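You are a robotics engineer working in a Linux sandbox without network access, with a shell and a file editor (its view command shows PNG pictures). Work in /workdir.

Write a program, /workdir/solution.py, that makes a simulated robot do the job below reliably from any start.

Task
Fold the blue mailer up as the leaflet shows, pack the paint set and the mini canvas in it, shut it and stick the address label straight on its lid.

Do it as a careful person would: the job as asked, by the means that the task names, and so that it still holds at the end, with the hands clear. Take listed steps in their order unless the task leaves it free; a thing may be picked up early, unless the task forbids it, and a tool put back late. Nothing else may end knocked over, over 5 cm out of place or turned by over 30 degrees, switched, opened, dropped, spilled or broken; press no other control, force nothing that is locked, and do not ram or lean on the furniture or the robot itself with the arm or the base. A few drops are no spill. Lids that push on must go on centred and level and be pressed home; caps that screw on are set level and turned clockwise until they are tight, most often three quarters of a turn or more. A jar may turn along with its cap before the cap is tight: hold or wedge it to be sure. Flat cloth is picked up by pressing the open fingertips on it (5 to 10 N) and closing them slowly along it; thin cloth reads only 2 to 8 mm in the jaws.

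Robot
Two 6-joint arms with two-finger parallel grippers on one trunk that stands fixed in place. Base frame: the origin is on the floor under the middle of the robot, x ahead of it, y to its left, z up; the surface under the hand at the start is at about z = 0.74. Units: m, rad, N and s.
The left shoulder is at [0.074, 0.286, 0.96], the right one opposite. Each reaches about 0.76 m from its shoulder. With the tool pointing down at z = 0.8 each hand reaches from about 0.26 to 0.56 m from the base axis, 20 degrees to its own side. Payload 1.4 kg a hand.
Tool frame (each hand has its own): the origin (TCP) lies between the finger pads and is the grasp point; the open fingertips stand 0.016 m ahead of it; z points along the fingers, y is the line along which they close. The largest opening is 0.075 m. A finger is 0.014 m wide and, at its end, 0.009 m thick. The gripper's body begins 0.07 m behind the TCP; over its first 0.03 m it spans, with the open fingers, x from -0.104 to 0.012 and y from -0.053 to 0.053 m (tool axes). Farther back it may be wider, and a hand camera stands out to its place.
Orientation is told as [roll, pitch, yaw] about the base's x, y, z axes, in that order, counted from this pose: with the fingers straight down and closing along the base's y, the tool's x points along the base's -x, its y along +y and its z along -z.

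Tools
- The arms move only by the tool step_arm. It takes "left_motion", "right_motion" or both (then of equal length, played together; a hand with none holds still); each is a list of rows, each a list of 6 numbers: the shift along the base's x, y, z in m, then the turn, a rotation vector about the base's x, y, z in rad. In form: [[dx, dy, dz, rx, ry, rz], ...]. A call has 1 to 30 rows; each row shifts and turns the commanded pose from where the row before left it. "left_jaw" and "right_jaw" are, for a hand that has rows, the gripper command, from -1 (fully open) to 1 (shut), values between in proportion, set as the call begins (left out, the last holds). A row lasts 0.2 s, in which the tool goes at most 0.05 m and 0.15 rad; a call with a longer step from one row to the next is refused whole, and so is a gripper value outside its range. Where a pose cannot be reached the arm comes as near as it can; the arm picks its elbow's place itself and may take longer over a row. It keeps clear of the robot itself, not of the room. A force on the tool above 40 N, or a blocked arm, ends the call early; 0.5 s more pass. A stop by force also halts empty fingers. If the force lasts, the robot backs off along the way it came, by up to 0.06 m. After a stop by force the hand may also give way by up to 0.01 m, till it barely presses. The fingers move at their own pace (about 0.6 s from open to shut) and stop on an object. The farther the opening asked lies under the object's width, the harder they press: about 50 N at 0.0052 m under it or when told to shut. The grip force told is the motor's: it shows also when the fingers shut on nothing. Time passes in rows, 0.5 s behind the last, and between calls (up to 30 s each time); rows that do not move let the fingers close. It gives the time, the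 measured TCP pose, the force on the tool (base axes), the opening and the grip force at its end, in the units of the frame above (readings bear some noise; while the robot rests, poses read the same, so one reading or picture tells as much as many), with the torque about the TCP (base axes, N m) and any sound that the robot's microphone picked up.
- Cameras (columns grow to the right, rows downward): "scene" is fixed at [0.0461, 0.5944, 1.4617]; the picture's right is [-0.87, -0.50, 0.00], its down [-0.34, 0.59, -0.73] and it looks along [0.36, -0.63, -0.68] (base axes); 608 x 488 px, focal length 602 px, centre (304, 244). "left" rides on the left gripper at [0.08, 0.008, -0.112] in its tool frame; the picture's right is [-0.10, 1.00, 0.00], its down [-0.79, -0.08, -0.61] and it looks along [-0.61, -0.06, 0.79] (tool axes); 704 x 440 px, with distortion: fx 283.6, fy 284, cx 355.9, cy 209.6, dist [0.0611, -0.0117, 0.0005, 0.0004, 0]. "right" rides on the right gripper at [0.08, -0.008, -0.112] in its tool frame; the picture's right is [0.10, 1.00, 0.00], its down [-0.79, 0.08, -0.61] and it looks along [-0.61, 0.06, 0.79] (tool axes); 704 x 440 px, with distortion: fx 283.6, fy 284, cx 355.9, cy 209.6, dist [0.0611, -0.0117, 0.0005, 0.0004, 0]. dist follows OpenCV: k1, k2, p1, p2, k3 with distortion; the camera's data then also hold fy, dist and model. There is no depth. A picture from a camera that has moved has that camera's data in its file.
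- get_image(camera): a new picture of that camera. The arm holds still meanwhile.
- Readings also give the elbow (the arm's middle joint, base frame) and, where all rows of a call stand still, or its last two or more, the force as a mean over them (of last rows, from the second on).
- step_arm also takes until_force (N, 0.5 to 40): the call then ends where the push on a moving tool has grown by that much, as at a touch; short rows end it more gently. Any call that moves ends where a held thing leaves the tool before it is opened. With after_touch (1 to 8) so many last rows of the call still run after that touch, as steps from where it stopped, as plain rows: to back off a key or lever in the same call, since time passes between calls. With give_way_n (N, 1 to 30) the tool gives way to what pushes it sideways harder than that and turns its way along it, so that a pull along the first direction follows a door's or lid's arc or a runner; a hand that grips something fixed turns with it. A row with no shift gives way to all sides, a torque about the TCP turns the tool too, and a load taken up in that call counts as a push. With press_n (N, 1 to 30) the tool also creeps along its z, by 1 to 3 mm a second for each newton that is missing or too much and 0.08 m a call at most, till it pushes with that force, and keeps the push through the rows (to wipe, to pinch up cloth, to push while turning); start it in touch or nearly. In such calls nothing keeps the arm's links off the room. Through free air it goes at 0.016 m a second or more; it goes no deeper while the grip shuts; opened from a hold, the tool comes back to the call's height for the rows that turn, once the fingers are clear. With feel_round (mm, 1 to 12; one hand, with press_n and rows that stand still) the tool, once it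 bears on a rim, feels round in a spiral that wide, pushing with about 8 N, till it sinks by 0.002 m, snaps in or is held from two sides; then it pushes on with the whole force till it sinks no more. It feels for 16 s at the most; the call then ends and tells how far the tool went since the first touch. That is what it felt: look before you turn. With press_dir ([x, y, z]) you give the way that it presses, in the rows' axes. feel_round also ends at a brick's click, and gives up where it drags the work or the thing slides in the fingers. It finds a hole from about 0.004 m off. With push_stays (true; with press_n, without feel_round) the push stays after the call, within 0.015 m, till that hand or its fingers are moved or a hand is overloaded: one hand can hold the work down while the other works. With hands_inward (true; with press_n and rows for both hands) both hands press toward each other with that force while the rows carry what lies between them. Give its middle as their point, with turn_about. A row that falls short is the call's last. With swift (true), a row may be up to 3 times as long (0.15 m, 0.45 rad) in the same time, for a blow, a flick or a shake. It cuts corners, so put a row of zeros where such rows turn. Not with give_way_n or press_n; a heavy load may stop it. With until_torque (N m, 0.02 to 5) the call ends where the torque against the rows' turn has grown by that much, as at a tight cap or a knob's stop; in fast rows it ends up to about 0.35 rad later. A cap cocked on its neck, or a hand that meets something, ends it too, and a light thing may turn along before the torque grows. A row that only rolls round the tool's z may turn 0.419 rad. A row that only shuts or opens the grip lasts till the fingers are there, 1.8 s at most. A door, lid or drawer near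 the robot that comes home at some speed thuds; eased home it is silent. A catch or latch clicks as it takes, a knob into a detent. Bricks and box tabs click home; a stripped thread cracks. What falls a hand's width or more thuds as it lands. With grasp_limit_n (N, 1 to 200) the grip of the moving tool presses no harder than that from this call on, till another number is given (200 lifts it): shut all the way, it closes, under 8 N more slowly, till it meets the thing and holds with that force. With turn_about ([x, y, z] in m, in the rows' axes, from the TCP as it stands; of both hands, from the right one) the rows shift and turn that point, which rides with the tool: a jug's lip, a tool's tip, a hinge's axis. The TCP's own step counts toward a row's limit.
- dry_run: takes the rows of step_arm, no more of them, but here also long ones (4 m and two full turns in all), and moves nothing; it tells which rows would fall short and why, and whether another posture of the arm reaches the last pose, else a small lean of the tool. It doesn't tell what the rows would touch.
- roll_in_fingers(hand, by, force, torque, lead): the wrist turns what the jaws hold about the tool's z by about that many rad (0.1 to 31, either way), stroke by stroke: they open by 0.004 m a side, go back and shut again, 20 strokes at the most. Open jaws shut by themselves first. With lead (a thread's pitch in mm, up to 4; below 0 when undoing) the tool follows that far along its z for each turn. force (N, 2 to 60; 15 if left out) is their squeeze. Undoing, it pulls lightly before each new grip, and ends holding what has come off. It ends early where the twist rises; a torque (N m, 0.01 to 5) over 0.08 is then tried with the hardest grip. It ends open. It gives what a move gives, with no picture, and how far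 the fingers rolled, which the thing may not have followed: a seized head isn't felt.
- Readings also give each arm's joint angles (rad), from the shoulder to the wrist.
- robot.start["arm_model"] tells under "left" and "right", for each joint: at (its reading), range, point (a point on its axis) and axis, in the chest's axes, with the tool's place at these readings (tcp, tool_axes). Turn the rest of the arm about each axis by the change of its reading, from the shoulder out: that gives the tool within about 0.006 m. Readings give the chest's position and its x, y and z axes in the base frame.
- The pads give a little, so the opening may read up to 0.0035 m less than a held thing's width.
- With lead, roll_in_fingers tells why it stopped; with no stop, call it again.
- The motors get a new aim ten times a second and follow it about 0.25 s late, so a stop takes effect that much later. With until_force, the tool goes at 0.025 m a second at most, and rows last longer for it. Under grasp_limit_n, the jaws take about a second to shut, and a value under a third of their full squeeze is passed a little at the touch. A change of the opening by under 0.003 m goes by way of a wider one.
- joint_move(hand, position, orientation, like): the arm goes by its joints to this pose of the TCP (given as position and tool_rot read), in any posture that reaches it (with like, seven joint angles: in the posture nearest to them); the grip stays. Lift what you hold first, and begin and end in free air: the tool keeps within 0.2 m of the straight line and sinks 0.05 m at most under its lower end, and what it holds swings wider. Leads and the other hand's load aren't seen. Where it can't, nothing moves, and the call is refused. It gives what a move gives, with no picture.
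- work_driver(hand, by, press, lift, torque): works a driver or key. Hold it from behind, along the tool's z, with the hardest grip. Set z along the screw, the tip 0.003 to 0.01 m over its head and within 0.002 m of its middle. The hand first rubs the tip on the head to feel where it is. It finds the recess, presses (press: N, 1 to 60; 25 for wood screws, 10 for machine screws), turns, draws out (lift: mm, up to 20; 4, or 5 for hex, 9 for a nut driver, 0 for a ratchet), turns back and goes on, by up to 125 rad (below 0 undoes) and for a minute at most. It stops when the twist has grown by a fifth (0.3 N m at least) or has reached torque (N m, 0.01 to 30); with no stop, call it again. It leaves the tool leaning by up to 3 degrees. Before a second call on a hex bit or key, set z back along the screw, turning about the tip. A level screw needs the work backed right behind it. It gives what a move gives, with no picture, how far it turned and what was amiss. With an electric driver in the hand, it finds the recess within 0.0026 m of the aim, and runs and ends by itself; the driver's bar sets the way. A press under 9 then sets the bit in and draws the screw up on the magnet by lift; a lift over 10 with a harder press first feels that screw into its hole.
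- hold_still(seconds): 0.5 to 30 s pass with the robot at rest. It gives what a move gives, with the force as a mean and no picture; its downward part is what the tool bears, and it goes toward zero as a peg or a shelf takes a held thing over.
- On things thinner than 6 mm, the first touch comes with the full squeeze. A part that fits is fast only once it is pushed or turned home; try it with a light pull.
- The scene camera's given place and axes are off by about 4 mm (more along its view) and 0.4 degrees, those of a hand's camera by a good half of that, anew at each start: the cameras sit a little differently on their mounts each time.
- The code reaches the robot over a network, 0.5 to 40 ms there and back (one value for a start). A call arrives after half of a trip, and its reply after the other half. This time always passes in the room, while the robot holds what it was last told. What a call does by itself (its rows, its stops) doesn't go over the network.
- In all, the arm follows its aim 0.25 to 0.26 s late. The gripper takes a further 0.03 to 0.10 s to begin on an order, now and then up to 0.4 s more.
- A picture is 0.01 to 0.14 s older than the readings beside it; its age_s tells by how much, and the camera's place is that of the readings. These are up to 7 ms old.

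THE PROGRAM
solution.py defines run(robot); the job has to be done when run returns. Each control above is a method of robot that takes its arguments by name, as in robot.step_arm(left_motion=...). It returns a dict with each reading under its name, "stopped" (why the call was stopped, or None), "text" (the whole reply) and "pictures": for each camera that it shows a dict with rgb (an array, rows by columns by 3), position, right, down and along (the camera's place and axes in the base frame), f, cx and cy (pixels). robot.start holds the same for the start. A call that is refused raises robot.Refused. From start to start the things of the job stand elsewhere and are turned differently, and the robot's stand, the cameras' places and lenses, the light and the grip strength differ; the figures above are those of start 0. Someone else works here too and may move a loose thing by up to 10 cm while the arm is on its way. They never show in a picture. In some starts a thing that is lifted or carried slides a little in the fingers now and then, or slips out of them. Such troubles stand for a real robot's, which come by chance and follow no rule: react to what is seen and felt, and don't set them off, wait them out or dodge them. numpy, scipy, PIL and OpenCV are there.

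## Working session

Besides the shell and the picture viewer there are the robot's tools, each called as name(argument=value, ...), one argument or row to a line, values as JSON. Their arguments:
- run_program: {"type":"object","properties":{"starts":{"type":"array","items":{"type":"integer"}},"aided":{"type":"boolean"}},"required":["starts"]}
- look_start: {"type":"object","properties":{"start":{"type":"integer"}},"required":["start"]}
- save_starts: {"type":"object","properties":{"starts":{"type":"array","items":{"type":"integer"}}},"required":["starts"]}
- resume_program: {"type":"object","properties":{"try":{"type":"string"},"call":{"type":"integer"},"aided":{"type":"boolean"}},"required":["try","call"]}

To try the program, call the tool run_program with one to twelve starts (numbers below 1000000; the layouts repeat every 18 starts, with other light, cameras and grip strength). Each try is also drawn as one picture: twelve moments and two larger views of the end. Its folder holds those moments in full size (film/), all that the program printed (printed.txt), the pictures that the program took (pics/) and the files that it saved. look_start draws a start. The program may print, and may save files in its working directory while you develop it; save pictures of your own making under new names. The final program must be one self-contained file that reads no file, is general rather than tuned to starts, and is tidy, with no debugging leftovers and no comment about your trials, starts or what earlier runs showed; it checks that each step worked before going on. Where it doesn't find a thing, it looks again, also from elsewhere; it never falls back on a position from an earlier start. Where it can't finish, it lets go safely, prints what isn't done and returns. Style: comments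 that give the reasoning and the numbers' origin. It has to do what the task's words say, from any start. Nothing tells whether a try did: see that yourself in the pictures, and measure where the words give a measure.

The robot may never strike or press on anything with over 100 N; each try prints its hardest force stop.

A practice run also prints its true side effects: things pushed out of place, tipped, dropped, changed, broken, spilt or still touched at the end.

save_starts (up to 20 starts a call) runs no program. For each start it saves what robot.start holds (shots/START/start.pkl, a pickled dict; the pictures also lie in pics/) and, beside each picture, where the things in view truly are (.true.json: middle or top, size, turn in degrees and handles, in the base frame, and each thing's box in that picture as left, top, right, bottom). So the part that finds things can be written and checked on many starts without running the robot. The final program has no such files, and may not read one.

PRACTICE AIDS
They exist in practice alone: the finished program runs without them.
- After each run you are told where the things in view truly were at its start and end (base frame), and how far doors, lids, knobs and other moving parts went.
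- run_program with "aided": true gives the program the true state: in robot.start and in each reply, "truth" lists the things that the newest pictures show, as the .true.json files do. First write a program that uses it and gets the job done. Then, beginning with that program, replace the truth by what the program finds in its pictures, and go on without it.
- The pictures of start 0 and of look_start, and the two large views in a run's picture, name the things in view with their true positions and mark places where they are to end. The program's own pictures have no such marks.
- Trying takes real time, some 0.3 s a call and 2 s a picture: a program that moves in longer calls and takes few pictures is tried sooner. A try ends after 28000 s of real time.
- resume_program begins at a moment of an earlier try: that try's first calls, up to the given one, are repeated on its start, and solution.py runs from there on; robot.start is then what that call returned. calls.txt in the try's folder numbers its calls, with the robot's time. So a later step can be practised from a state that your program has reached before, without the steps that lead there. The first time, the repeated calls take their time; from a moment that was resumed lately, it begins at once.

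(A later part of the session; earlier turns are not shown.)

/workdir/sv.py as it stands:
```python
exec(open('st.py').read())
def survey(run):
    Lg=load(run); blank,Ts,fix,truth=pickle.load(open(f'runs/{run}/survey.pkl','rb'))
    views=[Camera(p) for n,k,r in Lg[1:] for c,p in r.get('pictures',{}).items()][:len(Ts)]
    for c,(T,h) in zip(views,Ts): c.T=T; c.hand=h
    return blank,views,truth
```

```bash
cd /workdir && cat src/arm.py src/hand.py x.py e50.py b f
```

```text
class Trouble(Exception):
    """A step that didn't work."""


class Arm:
    """One arm: its readings, its command, and the calibration that turns readings into true poses."""
    # Calibration: joint offsets, sag per N m of weight, shift and tilt of the shoulder, camera mount.
    SPREAD = np.r_[np.radians([2, 2, 2, 3, 2, 2]), np.radians([0.001, 0.06, 0.1, 0.25, 0.25, 0.5]),
                   0.015, 0.008, 0.008, np.radians([0.3, 0.7]), [0.002] * 3, np.radians([0.25] * 3)]
    USUAL = np.r_[np.zeros(6), np.radians([0, 0.02, 0.03, 0.45, 0.4, 0.5]), np.zeros(11)]
    STIFFNESS = np.array([150, 250, 120, 20, 10, 12.0])   # N m a radian, from pressing on the table

    def __init__(self, start, hand):
        self.hand = hand
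        self.side = 1 if hand == "left" else -1
        self.kin = Kinematics(start, hand)
        self.fix = self.USUAL.copy()
        self.command = read_pose(start, hand)
        self.read(start)
        self.mount = inv(self.reading) @ Camera(start["pictures"][hand]).T
        self.aim = self.now()
        self.load = np.zeros((0, 4))   # balls round what the hand carries, in tool axes
        self.usual_weight = self.weight(self.kin.posture(pose([0.38, 0.1 * self.side, 0.78], DOWN)))[1]

    def read(self, reply):
        self.reading = read_pose(reply, self.hand)
        self.q = np.array(reply[self.hand + "_joint angles"])[Kinematics.JOINTS]
        self.opening = reply[self.hand + "_opening"]
        self.squeeze = reply[self.hand + "_gripper_force"]
        self.force = np.array(reply.get(self.hand + "_mean force", reply[self.hand + "_ft_force"]))

    def weight(self, q):
        """The tool's pose by the readings and the torque of the arm's own weight at each joint."""
        T, p, a = self.kin.forward(q)
        # Rough masses: their scale is absorbed by the fitted sag.
        masses = np.array([0, 1.4, 1.0, 0.45, 0.4, 0.7])
        centres = np.array([p[0], (p[1] + p[2]) / 2, (p[2] + p[3]) / 2, p[4], p[5], apply(T, [-0.04, 0, -0.09])])
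        beyond = np.cumsum(masses[::-1])[::-1]
        moment = np.cumsum((masses[:, None] * centres)[::-1], 0)[::-1] - beyond[:, None] * p
        return T, 9.81 * (moment[:, 0] * a[:, 1] - moment[:, 1] * a[:, 0])

    def correction(self, q, fix=None, weight=None):
        """The true tool pose is this times the pose that is read at q."""
        fix = self.fix if fix is None else fix
        T, torque = self.weight(q) if weight is None else weight
        bent = self.kin.forward(q + fix[:6] + fix[6:12] * torque)[0]
        shoulder = self.kin.points[0]
        tilt = rot([fix[15], fix[16], 0])
        return pose(shoulder - tilt @ shoulder + fix[12:15], tilt) @ bent @ inv(T)

    def lens(self, fix=None):
        fix = self.fix if fix is None else fix
        return self.mount @ pose(fix[17:20], rot(fix[20:23]))

    def now(self):
        return self.correction(self.q) @ self.reading

    def solve(self, target):
        """The command and the joint angles that give a true pose."""
        q = self.kin.posture(target)
        q = self.q if np.isnan(q).any() else q
        for _ in range(3):
            command = inv(self.correction(q)) @ target
            found = self.kin.posture(command)
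            q = q if np.isnan(found).any() else found
        return command, found

    def loaded(self, T, force, at=None, torque=0):
        """Where to aim so that the hand stands at T while it pushes at a point (its tips) and twists so hard."""
        q = self.solve(T)[1]
        if np.isnan(q).any():
            return T
        free, J = self.kin.jacobian(q)
        wrench = np.r_[force, cross((tip_of(T) if at is None else at) - T[:3, 3], force) + torque]
        bent = self.kin.forward(q + J.T @ wrench / self.STIFFNESS)[0]
        return pose(T[:3, 3] + bent[:3, 3] - free[:3, 3], bent[:3, :3] @ free[:3, :3].T @ T[:3, :3])

    def reach(self, T):
        """How far true poses are from the joints' ends, at 0.1 m for a radian; the sag is taken as in a usual pose."""
        offset = self.fix[:6] + self.fix[6:12] * self.usual_weight
        return 0.1 * self.kin.margin(self.kin.posture(pose(-self.fix[12:15]) @ T) - offset)

    def room(self, T, hand=SHUT_HAND):
        return np.minimum(self.reach(T), trunk_gap(self.kin.shape(T, hand)))


class Rig:
    """Both arms, moved along lists of true poses."""

    def __init__(self, robot):
        self.robot = robot
        self.arms = {h: Arm(robot.start, h) for h in HANDS}
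        self.left, self.right = self.arms["left"], self.arms["right"]
        self.reply, self.clicks = robot.start, 0

    def take(self, reply):
        self.reply = reply
        self.clicks += "click" in reply["text"]
        for arm in self.arms.values():
            arm.read(reply)
        return reply

    def play(self, paths, jaws=None, again=0, **options):
        """Each path is a list of true poses, one a row.

        The jolt of jaws that close under load can pass for an overload; the rows are taken up again so many times.
        """
        count = max(len(p) for p in paths.values())
        paths = {arm: list(path) + [path[-1]] * (count - len(path)) for arm, path in paths.items()}
        commands = {arm: [] for arm in paths}
        for arm, path in paths.items():
            for target in path:
                command, found = arm.solve(target)
                if arm.kin.margin(found) < -0.04:
                    raise Trouble(f"the {arm.hand} hand can't reach {np.round(target[:3, 3], 3)}")
                commands[arm].append(command)
        first = 0
        while first < count:
            last = min(first + 24, count)
            ahead = {arm: commands[arm][first:last] for arm in paths}
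            # After a stop the first step may be a long one.
            lead = math.ceil(max(rows_between(arm.command, ahead[arm][0], 1) for arm in paths) / 1.05)
            arguments = {arm.hand + "_jaw": jaw(w) for arm, w in (jaws or {}).items()}
            for arm in paths:
                poses = [between(arm.command, ahead[arm][0], k / lead) for k in range(lead)] or [arm.command]
                poses += ahead[arm]
                arguments[arm.hand + "_motion"] = [
                    np.r_[B[:3, 3] - A[:3, 3], rotvec(B[:3, :3] @ A[:3, :3].T)].tolist() for A, B in zip(poses, poses[1:])]
            try:
                reply = self.take(self.robot.step_arm(**arguments, **options))
            except self.robot.Refused as refusal:
                raise Trouble(str(refusal)) from None
            for arm in paths:
                arm.command, arm.aim = commands[arm][last - 1], paths[arm][last - 1]
            stop = reply["stopped"]
            if stop:
                # A stop drops the commands of both hands to somewhere near their poses.
                for arm in self.arms.values():
                    self.anchor(arm)
                if "left the tool" not in stop:
                    debug('  stop', again, stop[:75])
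                    again -= 1
                    if again < 0 or max(np.linalg.norm(arm.force) for arm in paths) > 15:
                        raise Trouble(stop)
                last = first + max(0, int(re.search(r"row (\d+)", stop)[1]) - max(lead, 1))
            elif "out of reach" in reply["text"]:
                for arm in paths:
                    self.anchor(arm)
                raise Trouble(next(line for line in reply["text"].splitlines() if "out of reach" in line))
            first = last

    def move(self, goals, speed=0.2, jaws=None, **options):
        """Straight through each hand's list of poses; both hands keep in step."""
        goals = {a: g if isinstance(g, list) else [g] for a, g in goals.items()}
        paths = {arm: [] for arm in goals}
        last = {arm: arm.aim for arm in goals}
        for k in range(max(len(g) for g in goals.values())):
            ends = {arm: g[min(k, len(g) - 1)] for arm, g in goals.items()}
            count = max(1, math.ceil(max(rows_between(last[arm], ends[arm], speed) for arm in goals)))
            for arm in goals:
                paths[arm] += [between(last[arm], ends[arm], (i + 1) / count) for i in range(count)]
            last = ends
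        self.play(paths, jaws, **options)

    def grip(self, widths, **options):
        self.play({arm: [arm.aim] * 3 for arm in widths}, widths, **options)

    def wait(self, seconds):
        parts = math.ceil(seconds / 30)
        for _ in range(parts):
            self.take(self.robot.hold_still(seconds=seconds / parts))

    def anchor(self, arm):
        """Makes the command known again by sending the arm to where it is."""
        arm.command, arm.aim = arm.reading, arm.now()
        angles = Rotation.from_matrix(arm.command[:3, :3] @ DOWN).as_euler("xyz")
        with contextlib.suppress(self.robot.Refused):
            self.take(self.robot.joint_move(hand=arm.hand, position=arm.command[:3, 3].tolist(),
                                            orientation=angles.tolist(), like=np.insert(arm.q, 2, 0).tolist()))

    def settle(self, arm):
        """In free air the hand follows its command; if it hasn't, the robot has cut the command short unannounced."""
        if np.linalg.norm(arm.reading[:3, 3] - arm.command[:3, 3]) > 0.008:
            debug('settle', (arm.reading - arm.command)[:3, 3] * 1000)
            aim = arm.aim
            self.anchor(arm)
            self.move({arm: aim}, speed=0.1)

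    def look(self, name):
        """A picture with the calibrated pose of its camera."""
        camera = Camera(self.robot.get_image(camera=name)["pictures"][name])
        if name in self.arms:
            arm = self.arms[name]
            camera.arm, camera.q, camera.reading = arm, arm.q, arm.reading
            camera.T = arm.now() @ arm.lens()
        for arm in self.arms.values():
            parts = [placed(arm.now(), part) for part in hand_parts(arm.opening)]
            for part in parts[:3] if arm is camera.arm else parts + [arm.kin.shape(arm.now(), SHUT_HAND)[-6:]]:
                camera.hide(part)
        return camera


def jaw(width):
    return float(np.clip(1 - 2 * width / 0.075, -1, 1))


def rows_between(A, B, speed):
    """Rows from A to B; a row lasts 0.2 s and may hold 0.05 m and 0.15 rad."""
    shift = np.linalg.norm(B[:3, 3] - A[:3, 3])
    turn = np.linalg.norm(rotvec(B[:3, :3] @ A[:3, :3].T))
    return max(shift / min(0.2 * speed, 0.045), turn / min(0.135, 2 * speed))


TIP = 0.0135   # from the TCP to where the fingertips touch


def tool(tip, along, across):
    """The tool pose that has its fingertips at tip, points along one direction and closes across another."""
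    z = unit(along)
    y = unit(across - z * (np.asarray(across, float) @ z))
    return pose(np.asarray(tip, float) - TIP * z, np.c_[np.cross(y, z), y, z])


def tip_of(T):
    return apply(T, [0, 0, TIP])


def with_tip(tip, axes):
    return pose(np.asarray(tip, float) - TIP * axes[:, 2], axes)


def hand_parts(opening):
    """Balls (x, y, z, radius) that cover each finger, the gripper's body, the wrist and the camera; tool axes."""
    # A finger is a triangle, flat on the tool's +x side and sloping away on the other: x, z and its thickness.
    edge = [(0.005, TIP - 0.002, 0.004), (-0.004, TIP - 0.002, 0.004), (-0.053, -0.039, 0.016),
            (-0.083, -0.048, 0.02), (-0.083, -0.06, 0.02), (0.005, -0.06, 0.02)]
    rim = np.vstack([np.linspace(a, b, n, endpoint=False)
                     for a, b, n in zip(edge, edge[1:] + edge[:1], (1, 7, 2, 1, 4, 7))])
    rim = np.vstack([rim, [(-0.01, -0.012, 0.009), (-0.012, -0.034, 0.014), (-0.028, -0.034, 0.014)]])
    fingers = [[(x, side * (opening / 2 + 0.002 + out * thick), z, 0.002) for x, z, thick in rim for out in (0, 1)]
               for side in (-1, 1)]
    body = [(*p, 0.007) for p in itertools.product(np.linspace(-0.086, 0, 5), np.linspace(-0.045, 0.045, 6),
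                                                   (-0.068, -0.09))]
    wrist = [(-0.046, 0, z, 0.03) for z in (-0.115, -0.14, -0.165)]
    stalk = [(x, 0, -0.128, 0.007) for x in np.arange(-0.01, 0.08, 0.015)]
    return [np.array(part) for part in fingers + [body, wrist, stalk + [(0.088, 0, -0.121, 0.017)]]]


def hand_shape(opening):
    return np.vstack(hand_parts(opening))


SHUT_HAND = hand_shape(0.0)
AJAR_HAND = hand_shape(0.03)
OPEN_HAND = hand_shape(0.075)


def outermost(hand, count):
    """Some of the balls, far apart: enough to keep a hand off large things."""
    picked = [len(hand) - 1]
    while len(picked) < count:
        picked.append(cdist(hand[:, :3], hand[picked, :3]).min(1).argmax())
    return picked


OUTERMOST = outermost(OPEN_HAND, 40)


def upper(hand, beyond):
    """The hand without its fingertips."""
    return hand[hand[:, 2] < TIP - beyond]


def placed(T, balls):
    """Balls carried to one pose or to many."""
    centres = balls[:, :3] @ np.swapaxes(T[..., :3, :3], -1, -2) + T[..., None, :3, 3]
    return np.concatenate([centres, np.broadcast_to(balls[:, 3:], centres.shape[:-1] + (1,))], -1)


def box_distance(points, T, half):
    """Distance of each point from a box; below 0 inside."""
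    d = np.abs(apply(inv(T), points)) - half
    return np.linalg.norm(np.maximum(d, 0), axis=-1) + np.minimum(d.max(-1), 0)


def gap_between(a, b):
    return (cdist(a[:, :3], b[:, :3]) - a[:, 3:] - b[:, 3]).min()


def trunk_distance(points):
    """From the shelf that the arms stand on and from their shoulders, less the margin that the robot keeps."""
    shelf = box_distance(points, pose([0.0, 0.0, 0.826]), np.array([0.166, 0.43, 0.034]))
    x, y, z = np.moveaxis(points, -1, 0)
    return np.minimum(shelf, np.sqrt((x - 0.06) ** 2 + (np.abs(y) - 0.3) ** 2 + (z - np.clip(z, 0.86, 1.0)) ** 2) - 0.07)


def trunk_gap(balls):
    return (trunk_distance(balls[..., :3]) - balls[..., 3]).min(-1)


# The four long edges of the shut fingers, up to 0.04 m from their tips.
FINGER_EDGES = np.array([(x, side * (0.0072 + 0.19 * d), TIP - d) for d in np.arange(0, 0.04, 0.001)
                         for x in (0.0055, -0.007 - 0.9 * max(0, d - 0.002)) for side in (-1, 1)])

def short(n):
    w=n[12:].split(); s={'left':-1,'right':1}.get(w[0])
    k=' '.join(w[1:] if s else w); k={'front wall':'front','back wall':'back','tuck flap':'tuck','lid wing':'wing','outer wall':'outer','wall top':'top','inner wall':'inner'}.get(k,k)
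    return (k,s) if s else k
def debug(*a): print(*[round(v,3) if isinstance(v,float) else v for v in a])
def peek(b,arm=None):
    r=b.rig.robot; n0=r.n
    for c in ([arm.hand] if arm else [])+['scene']:
        b.rig.look(c)
        if arm and r.truth['blue mailer']['n']==r.n: break
    for v in r.truth.values():
        if v['n']>n0: v['n']=r.n
    return r.truth['blue mailer']
def sounds(b):
    r=b.rig.robot; k=getattr(r,'heard',0) if 'heard' in r.__dict__ else 0; r.heard=len(r.log)
    return ' '.join(l for _,_,x in r.log[k:] for l in x.get('text','').splitlines() if 'sound' in l.lower() or 'click' in l.lower())
def debug_look(b,arm,*a):
    m=peek(b,arm); M=b.mailer.T
    debug('  ',*a,(tip_of(inv(M)@arm.now())*1000).round(1),(arm.force@M[:3,:3]).round(0),round(arm.opening*1000,1),round(arm.squeeze),b.rig.robot.angles(),m['centre'][:2],m['yaw'],m['tilt'] or '',b.rig.reply.get('stopped') or '',sounds(b))
def true_look(b,arm=None):
    m=peek(b,arm); r=b.rig.robot; yaw=np.radians(m['yaw']); B=b.mailer.T
    if np.cos(yaw)*B[0,0]+np.sin(yaw)*B[1,0]<0: yaw+=np.pi
    b.mailer=Mailer(b.G@on_table(*m['centre'][:2],yaw),b.mailer.angles|{short(n):t['now'] for n,t in r.truth.items() if 'now' in t and t['n']==r.n})
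    debug('   look',r.angles(),m['centre'][:2],m['yaw'],m['tilt'] or '','' if m['n']==r.n else 'OLD',sounds(b))
Bench.look=true_look
def look_round(b):
    r=b.rig.robot; n0=r.n
    for a in b.arms:
        b.park(b.other(a))
        for T in (pose([0.27,a.side*0.12,0.97],DOWN),pose([0.27,a.side*0.08,0.96],attitude(a,30,15))):
            b.travel(a,T); b.rig.look(a.hand)
    b.park(); b.rig.look('scene')
    for v in r.truth.values():
        if v['n']>n0: v['n']=r.n
    b.mailer=b.mailer.folded({short(n):t['now'] for n,t in r.truth.items() if 'now' in t and t['n']==r.n})
    print('unseen',set(PANELS)-{short(n) for n,t in r.truth.items() if 'now' in t and t['n']==r.n})
def fresh(robot):
    b=Bench(Rig(robot)); b.survey(); m=robot.truth['blue mailer']; blank=b.mailer.T
    B=on_table(*m['centre'][:2],np.radians(m['yaw'])); B=B if B[:3,0]@blank[:3,0]>0 else B@pose(axes=rot(np.pi*EZ)); b.G=blank@inv(B)
    return b
def begin(robot,around=False):
    rig,ex=restore(robot); b=Bench(rig); b.mailer=Mailer(ex['B'],ex.get('angles')); b.G=ex['G']; b.room=Room(ex['heights'].astype(float),ex['table'])
    for t,T in zip(b.things,ex['things']): t.T=T
    for t,p in zip(b.things,ex.get('packed',[0]*3)): t.packed=p
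    b.note_things()
    for a in b.arms: a.read(robot.start)
    b.look()
    if around: look_round(b); print({k:round(v) for k,v in b.mailer.angles.items()})
    return b
def keep(b,name):
    mark(b.rig,name,B=b.mailer.T,G=b.G,angles=b.mailer.angles,heights=b.room.heights.astype(np.float16),table=b.room.table,things=[t.T for t in b.things],packed=[t.packed for t in b.things]); print('  t',round(b.rig.reply['t']),'cpu',round(time.process_time()))
def creases():
    return [Crease('front',59.2,(-30,30),162,88),Crease('tuck',52.3,(-25,25))]+[Crease(('top',s),64.7,(-22,22)) for s in (1,-1)]+[Crease(('wing',s),51,(163.7,),159) for s in (1,-1)]
def true_find(b,thing,arm):
    peek(b,arm); r=b.rig.robot; t=[v for n,v in r.truth.items() if thing.name in n and 'centre' in v][0]
    T=b.G@on_table(*t['centre'][:2],np.radians(t['yaw'])); p=apply(inv(b.mailer.T),T[:3,3])
    if t['size'][0]<t['size'][1]: T=T@pose(axes=rot(np.pi/2*EZ))
    thing.packed=bool(abs(p[0])<0.06 and abs(p[1])<0.04); thing.T=T; b.note_things()
    debug('   find',thing.name,t['centre'],t['yaw'],t['tilt'],t['n']==r.n,'packed'*thing.packed,p*1000)
Bench.find_again=true_find
def watch(b,arm,point,prefer,dist=0.13):
    opts=[]
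    for az,el,roll in itertools.product(range(0,360,20),(15,30,45,60),range(0,360,45)):
        z=rot(math.radians(az)*EZ)@rot(math.radians(el)*EY)@EX
        T=tool(point-dist*z,z,rot(math.radians(roll)*z)@cross(EZ,z)); opts.append((-(z@unit(prefer))-0.1*T[2,0],len(opts),T))
    for _,_,T in sorted(opts):
        if arm.room(T)>0.012 and arm.kin.shape(T,OPEN_HAND)[:,2].min()>0.78 and b.clear(arm,[T],OPEN_HAND)[0]>0.03:
            try: b.travel(arm,T,0.075); return True
            except Trouble as e: print(e)
def label_note(b,arm,*a):
    r=b.rig.robot
    for c in ('left','right'): b.rig.look(c)
    t=r.truth.get('address label'); debug('  ',*a,tip_of(arm.now())*1000,arm.force.round(),round(arm.opening*1000,1),{k:v for k,v in t.items() if k not in('name','box')},[(n,v['centre'],v['yaw']) for n,v in r.truth.items() if 'feeder' in n or 'printer' in n],sounds(b),b.rig.reply.get('stopped'))
def start_no():
    import os; return int(os.getcwd().split('start')[-1])
def label_note(b,arm,*a):
    r=b.rig.robot
    for c in ('left','right'): b.rig.look(c)
    t=r.truth.get('address label'); M=b.mailer.T; p=apply(inv(M)@b.G,t['centre'])*1000
    debug('  ',*a,tip_of(inv(M)@arm.now())*1000,arm.force.round(),round(arm.opening*1000,1),p.round(),round((t['yaw']-np.degrees(yaw_of(inv(b.G)@M)))%180,1),t['tilt'],t['foot_top_z'],r.n-t['n'],r.angles(),sounds(b))
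def whole(b):
    while b.make_room(0.03): pass
    b.do(creases()); keep(b,'b')
    b.do([BackWall()]); keep(b,'c')
    b.do([Ear(w,s) for w in ('front','back') for s in (1,-1)]); keep(b,'d')
    for side in (1,-1):
        b.do([OuterWall(side)]); keep(b,'e%d'%side)
        step,plan=b.arrange([RollOver(side)]); print(plan[0].hand,plan[1].how,{k:round(b.mailer.angles[k]) for k in ('front','back')}); step.run(b,*plan); keep(b,'f%d'%side)
        if not b.mailer.locked(side): return
    b.do([BendTuck()]); keep(b,'g')
    b.do([Pack(b,b.goods[0],0)]); b.do([Pack(b,b.goods[1],0.018)]); keep(b,'h')
    step,plan=b.arrange([Shut()]); print(plan[0].hand,plan[1].how,plan[3].how,{k:round(b.mailer.angles[k]) for k in (('wing',1),('wing',-1),'tuck','lid')}); step.run(b,*plan); keep(b,'i')
    if b.mailer.slope('lid')<170: return
    b.do([StickLabel(b,0),StickLabel(b,180)]); b.do([SmoothLabel()]); b.park(); keep(b,'j')
def main(robot):
    b=fresh(robot); keep(b,'a')
    try: n=start_no()
    except Exception as e: print(e); n=-1
    print('start',n)
    if n in (10,):
        b.do([Crease(('top',1),64.7,(-22,22))]); b.do([OuterWall(1)])
        for _ in range(2):
            step,plan=b.arrange([RollOver(1)]); print(plan[0].hand,plan[1].how); step.run(b,*plan)
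            if b.mailer.locked(1): break
        return
    whole(b)
#!/bin/bash
# b eN [run mark]
e=$1; shift; cat x.py $e.py > /tmp/exp.py; python3 build.py /tmp/exp.py "$@"
#!/bin/bash
# f PATTERN [NNN]: filtered log
./o $2 | grep -E "^## |Trouble:|Error|$1" | sed 's/ \[-*0\.[0-9]*, -*0\.[0-9]*\] -*[0-9]*\.0//; s/the force on the tool passed its limit//; s/runs\///' | cut -c1-${W:-140}
```

```bash
cd /workdir && W=220 ./f 'over|wipe|clamp|lean|  16|look|click' 079 | awk '/^## /{s=$0} s~/start10/' | tail -30; echo; W=220 ./f 'over |wipe|clamp|lean|  16 |click' 079 | awk '/^## /{s=$0} s!~/start10/' | head -50; echo; W=200 ./f 'click' 066
```

```text
## 079_start10
 look 
 look 
 look 
 look 
 look riw=22 
 look riw=34 
 look riw=38 rwt=39 
 look rwt=42 
 look 
 look riw=29 row=32 rwt=32 
 look row=28 
 over [ 82.1 -25.2 52.5] [ 2. 2. -2.] 19.0 2 riw=68 row=87 rwt=77 
 wipe 235 17.4 [ 87.1 -26.6 47. ] [2. 4. 2.] 17.1 2 riw=70 row=81 rwt=88 
 wipe 249 15.7 [ 83.7 -30.4 42.9] [ 0. -0. 2.] 18.5 2 row=84 
 wipe 258 16.0 [ 81. -32.5 28.1] [ 1. -3. 4.] 15.1 13 riw=97 row=90 rwt=73 
 wipe 262 16.2 [ 81.9 -33.2 11.6] [ 1. -2. 2.] 15.8 0 riw=101 row=86 rwt=76 
 clamp [ 82.2 -33.1 11.6] [ 0. -1. 2.] 9.1 5 riw=110 row=90 rwt=70 
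 lean [ 84.9 -28.5 12.2] [-1. 1. 1.] 9.2 4 row=100 rwt=72 heard: click
 look riw=62 row=53 rwt=53 
 over [ 81.7 -24.5 52.5] [ 1. 4. -1.] 19.1 3 lbe=2 low=2 riw=85 row=86 rwt=67 2 
 wipe 235 17.4 [ 88. -28.5 45.7] [-0. 1. 0.] 17.0 1 low=-0 riw=89 row=81 rwt=72 
 wipe 249 15.7 [ 84.7 -31. 41.2] [ 0. -1. 1.] 15.8 2 riw=97 row=85 rwt=70 
 wipe 258 16.0 [ 81.4 -32.4 29.7] [ 1. -0. 6.] 15.8 1 riw=93 row=89 rwt=77 
 wipe 262 16.2 [ 81.5 -31.7 14.2] [-0. 1. 6.] 15.9 3 riw=99 rwt=73 
 clamp [ 84.4 -31.7 13.4] [0. 0. 7.] 9.2 7 riw=108 
 lean [ 85.7 -28.9 13. ] [-1. 0. 2.] 9.3 8 riw=104 row=101 rwt=77 heard: click
 look riw=64 row=54 rwt=53 

## 079_start11
<run_path>.Trouble: it didn't work to raise a side wall
## 079_start15
 over [79.5 25.3 51.1] [ 1. 4. -0.] 19.1 3 rbe=90 rfe=90 riw=80 row=90 rwt=65 1 
 wipe 235 17.4 [84.1 26.3 45.8] [-1. -2. 3.] 17.5 1 riw=86 row=88 rwt=69 
 wipe 249 15.7 [83.8 29.2 39.5] [-0. 1. 1.] 15.9 1 riw=98 rwt=66 
 wipe 258 16.0 [81.7 30.7 26.9] [1. 1. 3.] 15.9 1 riw=101 rwt=69 
 wipe 262 16.2 [82.2 30.7 11.1] [-0. -0. 2.] 15.6 0 riw=104 
 clamp [83.7 30.6 10.3] [1. 2. 3.] 8.3 51 riw=111 row=90 
 lean [82.5 27.5 19.4] [ 9. 3. 17.] 12.4 51 low=4 riw=109 rwt=71 4 
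## 079_start2
<run_path>.Trouble: there is no room to turn a front ear in
## 079_start4
<run_path>.Trouble: it didn't work to raise a side wall

## 066_start10
 10 [ 77.3 -38.3 52.3] [-7. -1. 13.] 0.0 45 riw=96 row=85 rwt=85 heard: click
<run_path>.Trouble: left hand out of reach, approached as far as the arm can: row 2 (row 2: the arm would meet the robot's body; short by 0.003 m and 0.017 rad)
```

```bash
cd /workdir && cat src/dev.py; cat ts.py; ls runs | tail -20; ls runs/079_start15 runs/079_start15/film
```

```text
import pickle,base64,builtins,traceback
np.set_printoptions(precision=2,suppress=True,linewidth=200)
_out=open('out.txt','w')
def print(*a): builtins.print(*a,file=_out,flush=True)
class Rec:
    """development only: records all replies"""
    def __init__(s, robot):
        s.r=robot; s.start=robot.start; s.Refused=robot.Refused; s.log=[('start',{},robot.start)]; s.n=N0; s.truth={}; s.marks={}; s.last={}
        s.see(robot.start)
    def see(s,r):
        for t in r.get('truth',[]): s.truth[t['name']]=dict(t,n=s.n)
    def __getattr__(s,name):
        f=getattr(s.r,name)
        def g(**k):
            s.n+=1; r=f(**k); s.see(r)
            rr=dict(r,n=s.n)
            if 'pictures' in rr:
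                rr['pictures']={c:dict(p,rgb=cv2.imencode('.png',np.asarray(p['rgb']))[1]) for c,p in rr['pictures'].items()}
            s.log.append((name,k,rr)); return r
        return g
    def angles(s):
        return ' '.join(f"{''.join(w[0] for w in n[12:].split())}={t['now']:.0f}" for n,t in sorted(s.truth.items()) if 'now' in t and t['n']==s.n and abs(t['now']-s.last.get(n,0))>1.5 and not s.last.update({n:t['now']}))
    def save(s): pickle.dump(s.log,open('log.pkl','wb'))
def mark(rig,name,**extra):
    r=rig.robot; d={h:{k:v for k,v in a.__dict__.items() if k!='kin'} for h,a in rig.arms.items()}
    r.marks[name]=dict(n=r.n,arms=d,kin={h:a.kin.__dict__ for h,a in rig.arms.items()},extra=extra)
    r.marks[name]=pickle.loads(pickle.dumps(r.marks[name]))
    pickle.dump(r.marks,open('marks.pkl','wb')); print('== mark',name,r.n)
def restore(robot):
    rig=Rig.__new__(Rig); rig.robot=robot; rig.arms={}; rig.reply=robot.start; rig.clicks=0
    for h in HANDS:
        a=Arm.__new__(Arm); a.__dict__.update(STATE['arms'][h]); a.kin=Kinematics.__new__(Kinematics); k=a.kin; k.__dict__.update(STATE['kin'][h]); rig.arms[h]=a
        k.zero,_,o=k.layout(k.tool); k.sense=np.sign([k.axes[0,2],1,1,1,k.axes[4]@o,k.axes[5]@k.tool[:3,2]])
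        a.load=np.zeros((0,4)); a.usual_weight=a.weight(a.kin.posture(pose([0.38,0.1*a.side,0.78],DOWN)))[1]
    rig.left,rig.right=rig.arms['left'],rig.arms['right']
    rig.take(robot.start)
    for a in rig.arms.values():
        if np.linalg.norm(a.reading[:3,3]-a.command[:3,3])>0.004: print('anchor',a.hand,(a.reading[:3,3]-a.command[:3,3])*1000); rig.anchor(a)
    return rig,STATE['extra']
def run(robot):
    rec=Rec(robot)
    try: main(rec)
    except Exception: print(traceback.format_exc()); builtins.print('EXC')
    finally: rec.save()
import pickle,sys
keys={'front wall':'fw','back wall':'bw','left lid wing':'lw','right lid wing':'rw'}
for run in sys.argv[1:]:
    log=pickle.load(open(f'runs/{run}/log.pkl','rb')); marks={v['n']:k for k,v in pickle.load(open(f'runs/{run}/marks.pkl','rb')).items()}; out={k:[] for k in keys.values()}; t=0; ms=[]
    for name,k,r in log:
        t=r.get('t',t)
        if r.get('n') in marks: ms.append(f"{marks[r['n']]}@{t:.0f}")
        for x in r.get('truth',[]):
            key=keys.get(x['name'][12:])
            if key and x['now']>60 and (not out[key] or abs(out[key][-1][1]-x['now'])>0.9): out[key].append((t,x['now']))
    print(run,*ms)
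    for k,v in out.items(): print(' ',k,' '.join(f'{t:.0f}:{a:.0f}' for t,a in v))
077_start11
077_start15
077_start2
077_start4
077_start5
077_start8
078_start1
078_start10
078_start11
078_start14
078_start15
078_start2
078_start4
078_start5
078_start8
079_start10
079_start11
079_start15
079_start2
079_start4
runs/079_start15:
calls.txt
film
film.png
log.pkl
marks.pkl
out.txt
pics
printed.txt
solution.py

runs/079_start15/film:
00_0s.png
01_29s.png
02_66s.png
03_103s.png
04_145s.png
05_212s.png
06_264s.png
07_373s.png
08_519s.png
09_649s.png
10_763s.png
11_851s.png
```

```bash
cd /workdir && sed -n '/mark c/,/mark e1/p' runs/079_start15/out.txt | cut -c1-170; echo; sed -n '/mark c/,$p' runs/079_start2/out.txt | cut -c1-170 | head -40
```

```text
== mark c 352
  t 514 cpu 27
station [0.37 0.04] 110 [   21.78    21.78 -1000.      21.86] 46.071
   look bw=91 [0.378, 0.038] 111.0   
-- turn a back ear in right (-3.799999999999997, 0.0807369741824096, 1, 0) ((('outer', 1), 118, 0), (50, 14), 90)
   ear [-61.6  29.1  31.6] [ 2. -5.  2.] 1.3 51 lbe=137 [0.377, 0.038] 110.0   
   look lbe=81 [0.377, 0.038] 110.0   
-- turn a front ear in left (-11.6, 0.022, -1, 18) ((('outer', -1), -118, 0), (130, 14), 90)
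   ear [ 63.2 -27.4  30.6] [2. 2. 2.] 1.8 50 bw=81 fw=87 rfe=132 [0.376, 0.037] 110.0   
   look rfe=78 rlw=78 [0.376, 0.037] 110.0   
-- turn a front ear in right (-10.4, 0.022, 1, 18) ((('outer', 1), 118, 0), (50, 14), 90)
   ear [-62.9 -26.   32.3] [-3.  4.  1.] 1.6 51 lfe=132 [0.376, 0.037] 110.0 1  
   look lfe=78 llw=78 [0.376, 0.037] 110.0   
station [0.39 0.05] 80 [25.89] 29.732
   look l=-56 [0.393, 0.052] 80.0   
-- turn a back ear in left (-3.5, 0.0807369741824096, -1, 0) ((('outer', -1), -118, 0), (130, 14), 90)
   ear [60.4 31.  32.4] [-1. -3. -0.] 1.9 51 rbe=136 [0.393, 0.052] 80.0   
   look rbe=80 [0.393, 0.053] 80.0   
== mark d 424
  t 664 cpu 34
-- raise a side wall left (-15, -1, 20) ((('outer', -1), -118, 0), (180, 14), 90)
   look riw=30 rwt=30 [0.393, 0.053] 80.0   
station [0.42 0.08] 80 [23.14] 27.828
   look fw=83 [0.421, 0.08] 81.0   
-- raise a side wall left (15, -1, 20) ((('outer', -1), -118, 0), (180, 14), 90)
   look row=17 [0.421, 0.08] 81.0   
station [0.45 0.11] 81 [25.36] 27.828
   look  [0.449, 0.108] 82.0   
-- raise a side wall left (-15, -1, 20) ((('outer', -1), -118, 0), (180, 14), 90)
   look rwt=28 [0.448, 0.109] 82.0   
station [0.44 0.16] 82 [24.] 28.0
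   look fw=80 [0.448, 0.152] 82.0   
-- raise a side wall left (-15, -1, 20) ((('outer', -1), -118, 0), (180, 14), 90)
   look  [0.448, 0.152] 82.0   
-- raise a side wall left (15, -1, 20) ((('outer', -1), -118, 0), (180, 14), 90)
   look row=34 [0.448, 0.153] 82.0   
== mark e1 508

== mark c 383
  t 540 cpu 26
-- turn a back ear in right (-4.200000000000003, 0.0807369741824096, 1, -7) ((('outer', 1), 118, 0), (0, 14), 270)
   ear [-63.2  27.4  31.5] [-3. -4.  2.] 1.8 57 bw=90 lbe=135 [0.432, -0.079] 149.0   
   look lbe=80 [0.432, -0.079] 149.0   
station [ 0.41 -0.02] 74 [19.65 19.65 24.28] 36.975
   look  [0.42, -0.023] 74.0   
-- turn a front ear in left (1.3999999999999986, 0.0807369741824096, -1, 18) ((('outer', -1), -118, 0), (130, 14), 90)
   ear [ 62.9 -26.2  31.4] [4. 5. 3.] 1.4 57 bw=81 fw=89 rfe=132 [0.421, -0.023] 74.0   
   look rfe=78 rlw=76 [0.421, -0.023] 74.0   
-- turn a back ear in left (-4.100000000000001, 0.0807369741824096, -1, 0) ((('outer', -1), -118, 0), (130, 14), 90)
   ear [61.7 28.6 31. ] [ 1. -3.  4.] 1.7 56 bw=90 l=-57 rbe=137 [0.421, -0.023] 74.0   
   look rbe=78 rfe=63 [0.421, -0.023] 74.0   
aside paint set [ 0.39 -0.41] right (1, 0) [ 0.42 -0.48]
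   find paint set [0.399, -0.403, 0.749] 56.0 0 True  [-371.34  -83.59    0.  ]
   find paint set [0.424, -0.476, 0.749] 0.0 0 True  [-434.62 -127.75    0.  ]
aside canvas [ 0.25 -0.45] right (-1, -12) [ 0.5  -0.56]
   find canvas [0.26, -0.441, 0.748] -75.0 0 True  [-446.19   39.55    0.  ]
   find canvas [0.503, -0.559, 0.748] -60.0 0 True  [-492.63 -226.57    0.  ]
Traceback (most recent call last):
  File "solution.py", line 2413, in run
    try: main(rec)
         ~~~~^^^^^
  File "solution.py", line 2522, in main
    whole(b)
    ~~~~~^^^
  File "solution.py", line 2501, in whole
    b.do([Ear(w,s) for w in ('front','back') for s in (1,-1)]); keep(b,'d')
    ~~~~^^^^^^^^^^^^^^^^^^^^^^^^^^^^^^^^^^^^^^^^^^^^^^^^^^^^^^
  File "solution.py", line 1459, in do
    step, (arm, way, holder, hold) = self.arrange(steps)
                                     ~~~~~~~~~~~~^^^^^^^
  File "solution.py", line 1439, in arrange
    raise Trouble("there is no room to " + steps[0].name)
<run_path>.Trouble: there is no room to turn a front ear in
```

```bash
cd /workdir && sed -n '/mark c/,$p' runs/079_start11/out.txt | cut -c1-170 | head -50; echo; sed -n '/mark c/,$p' runs/079_start4/out.txt | cut -c1-170 | head -50
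```

```text
== mark c 431
  t 632 cpu 32
station [ 0.34 -0.15] 93 [   20.78    20.78 -1000.      24.12] 43.778
   look  [0.348, -0.154] 92.0   
-- turn a back ear in right (-4.399999999999999, 0.0807369741824096, 1, 0) ((('outer', 1), 118, 0), (0, 14), 90)
   ear [-60.9  29.5  31. ] [ 2. -3. -0.] 1.6 58 bw=90 lbe=137 [0.346, -0.154] 91.0   
   look lbe=81 [0.346, -0.154] 91.0   
-- turn a front ear in right (0.0, 0.04747791639863416, 1, 18) ((('outer', 1), 118, 0), (50, 14), 90)
   ear [-63.  -26.   33.3] [-2.  2.  3.] 1.6 58 fw=87 lfe=133 [0.346, -0.154] 91.0   
   look lfe=78 [0.346, -0.154] 91.0   
-- turn a front ear in left (0.0, 0.04747791639863416, -1, 18) ((('outer', -1), -118, 0), (130, 14), 90)
   ear [ 63.  -26.8  33.8] [-0. -1.  3.] 1.8 58 rfe=133 [0.346, -0.154] 91.0   
   look rfe=79 [0.346, -0.154] 91.0   
station [ 0.34 -0.11] 61 [22.65] 30.243
   look lwt=34 [0.344, -0.11] 62.0   
-- turn a back ear in left (-4.299999999999997, 0.0807369741824096, -1, 0) ((('outer', -1), -118, 0), (230, 14), 90)
   ear [61.8 29.1 32.5] [-2. -4.  2.] 1.5 58 rbe=136 [0.342, -0.109] 62.0   
   look rbe=80 rfe=64 rwt=39 [0.342, -0.108] 62.0   
== mark d 504
  t 792 cpu 40
station [ 0.37 -0.09] 62 [23.82] 27.414
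   look fw=84 [0.37, -0.094] 63.0   
-- raise a side wall left (-15, -1, 20) ((('outer', -1), -118, 0), (180, 14), 90)
   look rfe=79 riw=27 rwt=33 [0.37, -0.094] 63.0   
station [ 0.4  -0.09] -49 [25.53] 50.828
   look bw=85 fw=88 row=27 [0.397, -0.093] -48.0   
-- raise a side wall right (-15, 1, -20) ((('outer', -1), -118, 0), (180, 14), 90)
   look row=16 [0.397, -0.093] -48.0   
-- raise a side wall right (15, 1, -20) ((('outer', -1), -118, 0), (180, 14), 90)
   look rwt=31 [0.398, -0.093] -48.0   
station [ 0.39 -0.05] -48 [24.04] 28.0
   look bw=84 fw=82 [0.404, -0.049] -47.0   
-- raise a side wall right (-15, 1, -20) ((('outer', -1), -118, 0), (180, 14), 90)
   look row=24 [0.404, -0.049] -47.0   
station [ 0.37 -0.06] -62 [25.53] 28.146
   look  [0.379, -0.063] -61.0   
-- raise a side wall right (15, 1, -20) ((('outer', -1), -118, 0), (180, 14), 90)
   look rlw=93 [0.379, -0.064] -61.0   
Traceback (most recent call last):
  File "solution.py", line 2413, in run
    try: main(rec)
         ~~~~^^^^^
  File "solution.py", line 2522, in main
    whole(b)
    ~~~~~^^^
  File "solution.py", line 2503, in whole
    b.do([OuterWall(side)]); keep(b,'e%d'%side)
    ~~~~^^^^^^^^^^^^^^^^^^^
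  File "solution.py", line 1458, in do
    raise Trouble("it didn't work to " + step.name)

== mark c 427
  t 590 cpu 38
station [ 0.39 -0.05] 65 [   21.17    23.17    25.2  -1000.  ] 33.878
   look bw=91 [0.4, -0.06] 64.0   
-- turn a back ear in left (-4.799999999999997, 0.0807369741824096, -1, 0) ((('outer', -1), -118, 0), (130, 14), 90)
   ear [63.  31.  31.7] [ 0. -6.  2.] 2.1 52 rbe=136 [0.399, -0.059] 64.0   
   look rbe=81 riw=37 [0.399, -0.059] 64.0   
-- turn a front ear in right (-14.100000000000001, 0.04747791639863416, 1, 8) ((('outer', 1), 118, 0), (50, 14), 90)
   ear [-62.5 -24.3  32.2] [-2.  3.  2.] 1.7 52 fw=87 lfe=130 [0.397, -0.058] 63.0   
   look lfe=77 [0.397, -0.058] 63.0   
-- turn a front ear in left (5.899999999999999, 0.0807369741824096, -1, 8) ((('outer', -1), -118, 0), (130, 14), 90)
   ear [ 66.4 -19.   33.6] [3. 8. 1.] 1.8 52 rfe=126 [0.394, -0.056] 65.0 1  
   look rfe=74 [0.394, -0.056] 65.0   
station [ 0.4  -0.06] 102 [22.86] 30.414
   look fw=85 [0.411, -0.054] 102.0   
-- turn a back ear in right (-4.700000000000003, 0.0807369741824096, 1, -7) ((('outer', 1), 118, 0), (50, 14), 90)
   ear [-60.7  29.6  31.4] [-1.  1.  0.] 1.6 52 lbe=136 [0.409, -0.055] 101.0   
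   look lbe=80 lfe=68 [0.409, -0.055] 101.0   
== mark d 499
  t 744 cpu 45
station [ 0.4  -0.05] 71 [23.01] 29.0
   look  [0.408, -0.057] 71.0   
-- raise a side wall left (-15, -1, 20) ((('outer', -1), -118, 0), (180, 14), 90)
   look riw=30 rwt=25 [0.408, -0.057] 71.0   
station [ 0.37 -0.04] 56 [22.49] 28.146
   look bw=86 fw=80 lwt=36 [0.379, -0.044] 56.0   
-- raise a side wall left (15, -1, 20) ((('outer', -1), -118, 0), (180, 14), 90)
   look riw=33 [0.379, -0.044] 56.0   
-- raise a side wall left (-15, -1, 20) ((('outer', -1), -118, 0), (230, 14), 90)
   look riw=30 [0.379, -0.044] 56.0   
station [ 0.34 -0.01] 56 [22.8] 27.828
   look bw=83 fw=78 [0.352, -0.018] 56.0   
station [0.34 0.01] 71 [21.36] 27.828
   look lwt=43 [0.356, 0.01] 70.0   
-- raise a side wall left (15, -1, 20) ((('outer', -1), -118, 0), (180, 14), 90)
  stop 0 stopped in row 3 (left hand): the force on the tool passed its limit at 44 
!! stopped in row 3 (left hand): the force on the tool passed its limit at 44 N (the readings are from after the stop); the commanded pose is now the measured one
   look riw=39 rwt=31 [0.356, 0.011] 70.0   
station [0.33 0.09] 85 [21.17] 31.146
   look  [0.342, 0.084] 85.0   
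-- raise a side wall left (15, -1, 20) ((('outer', -1), -118, 0), (180, 14), 90)
   look riw=31 row=20 rwt=24 [0.342, 0.085] 85.0   
Traceback (most recent call last):
  File "solution.py", line 2413, in run
    try: main(rec)
         ~~~~^^^^^
  File "solution.py", line 2522, in main
    whole(b)
    ~~~~~^^^
  File "solution.py", line 2503, in whole
```

```bash
cd /workdir && python3 ts.py 079_start15 079_start2 079_start11 079_start4; cat t7.py; cat build.py; cat lg.py
```

```text
079_start15 a@73 b@441 c@514 d@664 e1@799 f1@851
  fw 140:66 150:71 151:78 152:90 155:130 157:91 158:67 161:112 163:119 164:130 165:136 166:144 167:146 178:149 179:136 180:120 181:105 182:89 338:88 602:88 607:87 687:83 752:80 802:79
  bw 481:67 489:123 490:133 492:140 495:140 497:146 498:150 499:152 509:162 512:96 513:93 525:92 527:91 547:90 577:81 625:80
  lw 399:85 408:60 409:66 410:81 411:87 414:126 416:88 417:65 420:108 421:117 422:125 423:139 424:149 425:162 436:141 438:123 438:108 440:97 458:90 620:78
  rw 318:85 326:70 328:80 330:86 332:126 334:87 335:65 338:108 340:118 341:126 342:141 343:151 344:162 356:143 357:125 358:109 359:97 366:88 591:78 838:79
079_start2 a@70 b@477 c@540
  fw 235:68 244:86 253:63 254:75 255:83 258:123 260:85 261:63 265:111 266:121 267:130 268:139 269:145 269:149 280:158 281:142 282:124 283:108 284:94 367:93 609:89 661:90
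  bw 501:70 514:125 515:135 517:141 522:142 523:148 524:152 535:162 538:96 539:93 558:90 609:81 640:90 656:89
  lw 369:78 377:64 378:76 380:87 382:127 384:88 385:64 388:110 389:118 390:128 391:138 392:151 393:162 404:143 406:125 407:111 408:97
  rw 432:75 443:65 446:79 447:90 450:129 452:90 453:65 456:106 457:114 458:123 459:134 460:146 461:158 472:136 473:120 474:104 476:95 514:93 515:91 623:76
079_start11 a@70 b@557 c@632 d@792
  fw 199:69 211:86 219:62 220:75 222:82 225:123 227:84 228:63 231:100 232:96 233:70 238:60 239:63 240:64 241:61 253:64 278:70 279:80 281:86 283:125 285:87 286:66 289:110 290:119 291:128 292:137 294:130 294:137 295:134 297:141 298:147 308:150 309:134 310:115 311:99 313:89 607:88 797:84 830:77 836:87 862:86 894:83
  bw 594:68 607:126 608:134 610:143 612:144 615:149 616:152 627:162 630:97 631:94 645:92 672:90 830:86 894:84
  lw 390:74 399:62 400:75 401:87 404:128 405:88 406:64 409:106 411:114 412:123 413:132 414:144 416:158 427:134 428:120 429:104 430:95 437:88
  rw 515:79 524:67 524:70 526:80 527:86 530:126 532:88 533:65 536:107 537:116 538:124 539:135 540:147 541:159 552:136 553:121 555:107 556:95 746:93
079_start4 a@72 b@499 c@590 d@744
  fw 241:67 250:71 252:86 253:90 255:128 257:91 258:66 260:111 261:120 262:130 263:138 264:130 265:138 266:136 267:140 268:145 269:135 271:126 272:90 273:82 274:77 471:109 473:118 474:128 475:138 476:135 477:137 478:135 480:143 481:150 491:156 492:130 494:129 494:131 496:111 496:93 525:90 653:88 683:86 702:85 748:84 782:80 815:79
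  bw 556:70 564:126 565:135 567:143 568:144 572:149 573:152 574:155 585:163 587:96 588:93 602:92 606:91 711:90 782:86 811:85 836:84
  lw 408:84 416:63 417:66 418:81 419:89 422:126 424:88 425:65 428:106 428:115 430:124 430:137 431:148 432:160 444:139 445:122 446:107 448:96 460:88
  rw 350:76 360:64 361:79 362:88 365:126 366:87 368:65 371:105 371:114 373:123 374:136 375:147 376:161 387:139 389:122 390:106 391:96 753:96
exec(open('sv.py').read()); import os
def bench_for(run):
    f=f'/tmp/room_{run}.pkl'
    if not os.path.exists(f):
        blank,views,truth=survey(run)
        for c in views:
            if c.hand:
                for part in hand_parts(0.075)[:3]: c.hide(placed(c.T@inv(rig.arms[c.hand].lens()),part))
        things=loose_things()
        for t in things: t.find(views)
        room=Room.mapped(views,blank,[t.box() for t in things]); pickle.dump((blank,room.heights,room.table,[t.T for t in things]),open(f,'wb'))
    blank,h,tb,Ts=pickle.load(open(f,'rb')); b=Bench(rig); b.mailer=Mailer(blank); b.room=Room(h,tb)
    for t,T in zip(b.things,Ts): t.T=T
    b.room.set_things([t.box() for t in b.things])
    def slide(arm,way,st): print(' slide',arm.hand[0],way.how[0],len(st),end=''); b.mailer=b.mailer.moved(st[-1])
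    b.slide=slide; b.look=lambda a=None:None; b.park=lambda *a:None
    return b
def fake(f): return lambda s,b,*a: setattr(b,'mailer',f(s,b.mailer)) or print(' <'+s.name.split(' ',2)[-1]+'>',end='')
Crease.run=fake(lambda s,m: m.folded({s.flap:90 if s.goal else s.enough+7} if s.end==s.flap else {s.flap:37,s.end:37}))
BackWall.run=fake(lambda s,m: m.folded({"back": 90, "lid": -62, "tuck": 15,("back ear",1):-33,("back ear",-1):-33,("front ear",1):-22,("front ear",-1):-22})); Ear.run=fake(lambda s,m: m.folded({s.ear:76}))
OuterWall.run=fake(lambda s,m: with_side(m,s.side,30,95)); RollOver.run=fake(lambda s,m: with_side(m,s.side,90,270).folded({('front ear',s.side):90,('back ear',s.side):90,'front':90,'back':90}))
BendTuck.run=fake(lambda s,m: m.folded({'tuck':80,'lid':-58})); Shut.run=fake(lambda s,m: m.folded({'tuck':90,'lid':90}))
def pk(s,b,arm,way,*a): s.thing.packed=True; b.note_things(); print(' <',s.name,arm.hand,way.how,'>',end='')
Pack.run=pk
def lb(s,b,arm,way,holder,hold): s.label.packed=True; print(' <label',arm.hand,way.how,hold.how,round(math.degrees(yaw_of(s.place))),'>',end='')
StickLabel.run=lb; SmoothLabel.run=fake(lambda s,m:m)
def carry(b,thing,arm,flip,tilt,goal,lift): print(' aside',thing.name,thing.T[:2,3],goal[:2,3],arm.hand,tilt,end=''); thing.T=goal; b.note_things()
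Bench.carry=carry
def debug(*a):
    if a[0]=='station' and os.environ.get('V'): print(a[1:],end='')
if __name__=='__main__':
  for run in sys.argv[1:]:
    b=bench_for(run); t=time.time(); print('\n',run,end='')
    try:
        while b.make_room(0.03): pass
        b.do(creases()); b.do([BackWall()])
        b.do([Ear(w,s) for w in ('front','back') for s in (1,-1)])
        for side in (1,-1):
            for s in (OuterWall(side),RollOver(side)): b.do([s])
        for s in (BendTuck(),Pack(b,b.goods[0],0),Pack(b,b.goods[1],0.018),Shut()): b.do([s])
        b.do([StickLabel(b,0),StickLabel(b,180)]); b.do([SmoothLabel()])
    except Trouble as e: print(' !!',e)
    print(' time',round(time.time()-t),flush=True)
import resource; print('MB',resource.getrusage(0).ru_maxrss//1024)
import sys,pickle,base64
# build.py exp.py [run mark]
mods=[l.strip() for l in open('src/ORDER')]
s=''.join(open(f'src/{m}.py').read() for m in mods)
s+='\nN0=0\nSTATE=None\n'+open('src/dev.py').read()
if len(sys.argv)>2:
    m=pickle.load(open(f'runs/{sys.argv[2]}/marks.pkl','rb'))[sys.argv[3]]
    s+=f"\nSTATE=pickle.loads(base64.b64decode({base64.b64encode(pickle.dumps(m))!r}))\nN0={m['n']}\n"
    print('resume',sys.argv[2],m['n'])
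s+=open(sys.argv[1]).read()
compile(s,'solution.py','exec')
open('solution.py','w').write(s)
import pickle,sys,glob
exec(''.join(open(f'/workdir/src/{m.strip()}.py').read() for m in open('/workdir/src/ORDER')))
np.set_printoptions(precision=2,suppress=True,linewidth=200)
def load(run):
    L=pickle.load(open(f'/workdir/runs/{run}/log.pkl','rb'))
    for n,k,r in L:
        for c,p in r.get('pictures',{}).items():
            if p['rgb'].ndim<3: p['rgb']=cv2.imdecode(p['rgb'],1)
    return L
def grid(ims,cols,name='/workdir/pics/z.png'):
    h=max(i.shape[0] for i in ims); w=max(i.shape[1] for i in ims)
    ims=[np.pad(i,((0,h-i.shape[0]),(0,w-i.shape[1]),(0,0))) for i in ims]
    while len(ims)%cols: ims.append(ims[0]*0)
    cv2.imwrite(name,np.vstack([np.hstack(ims[i:i+cols]) for i in range(0,len(ims),cols)])[...,::-1])
```

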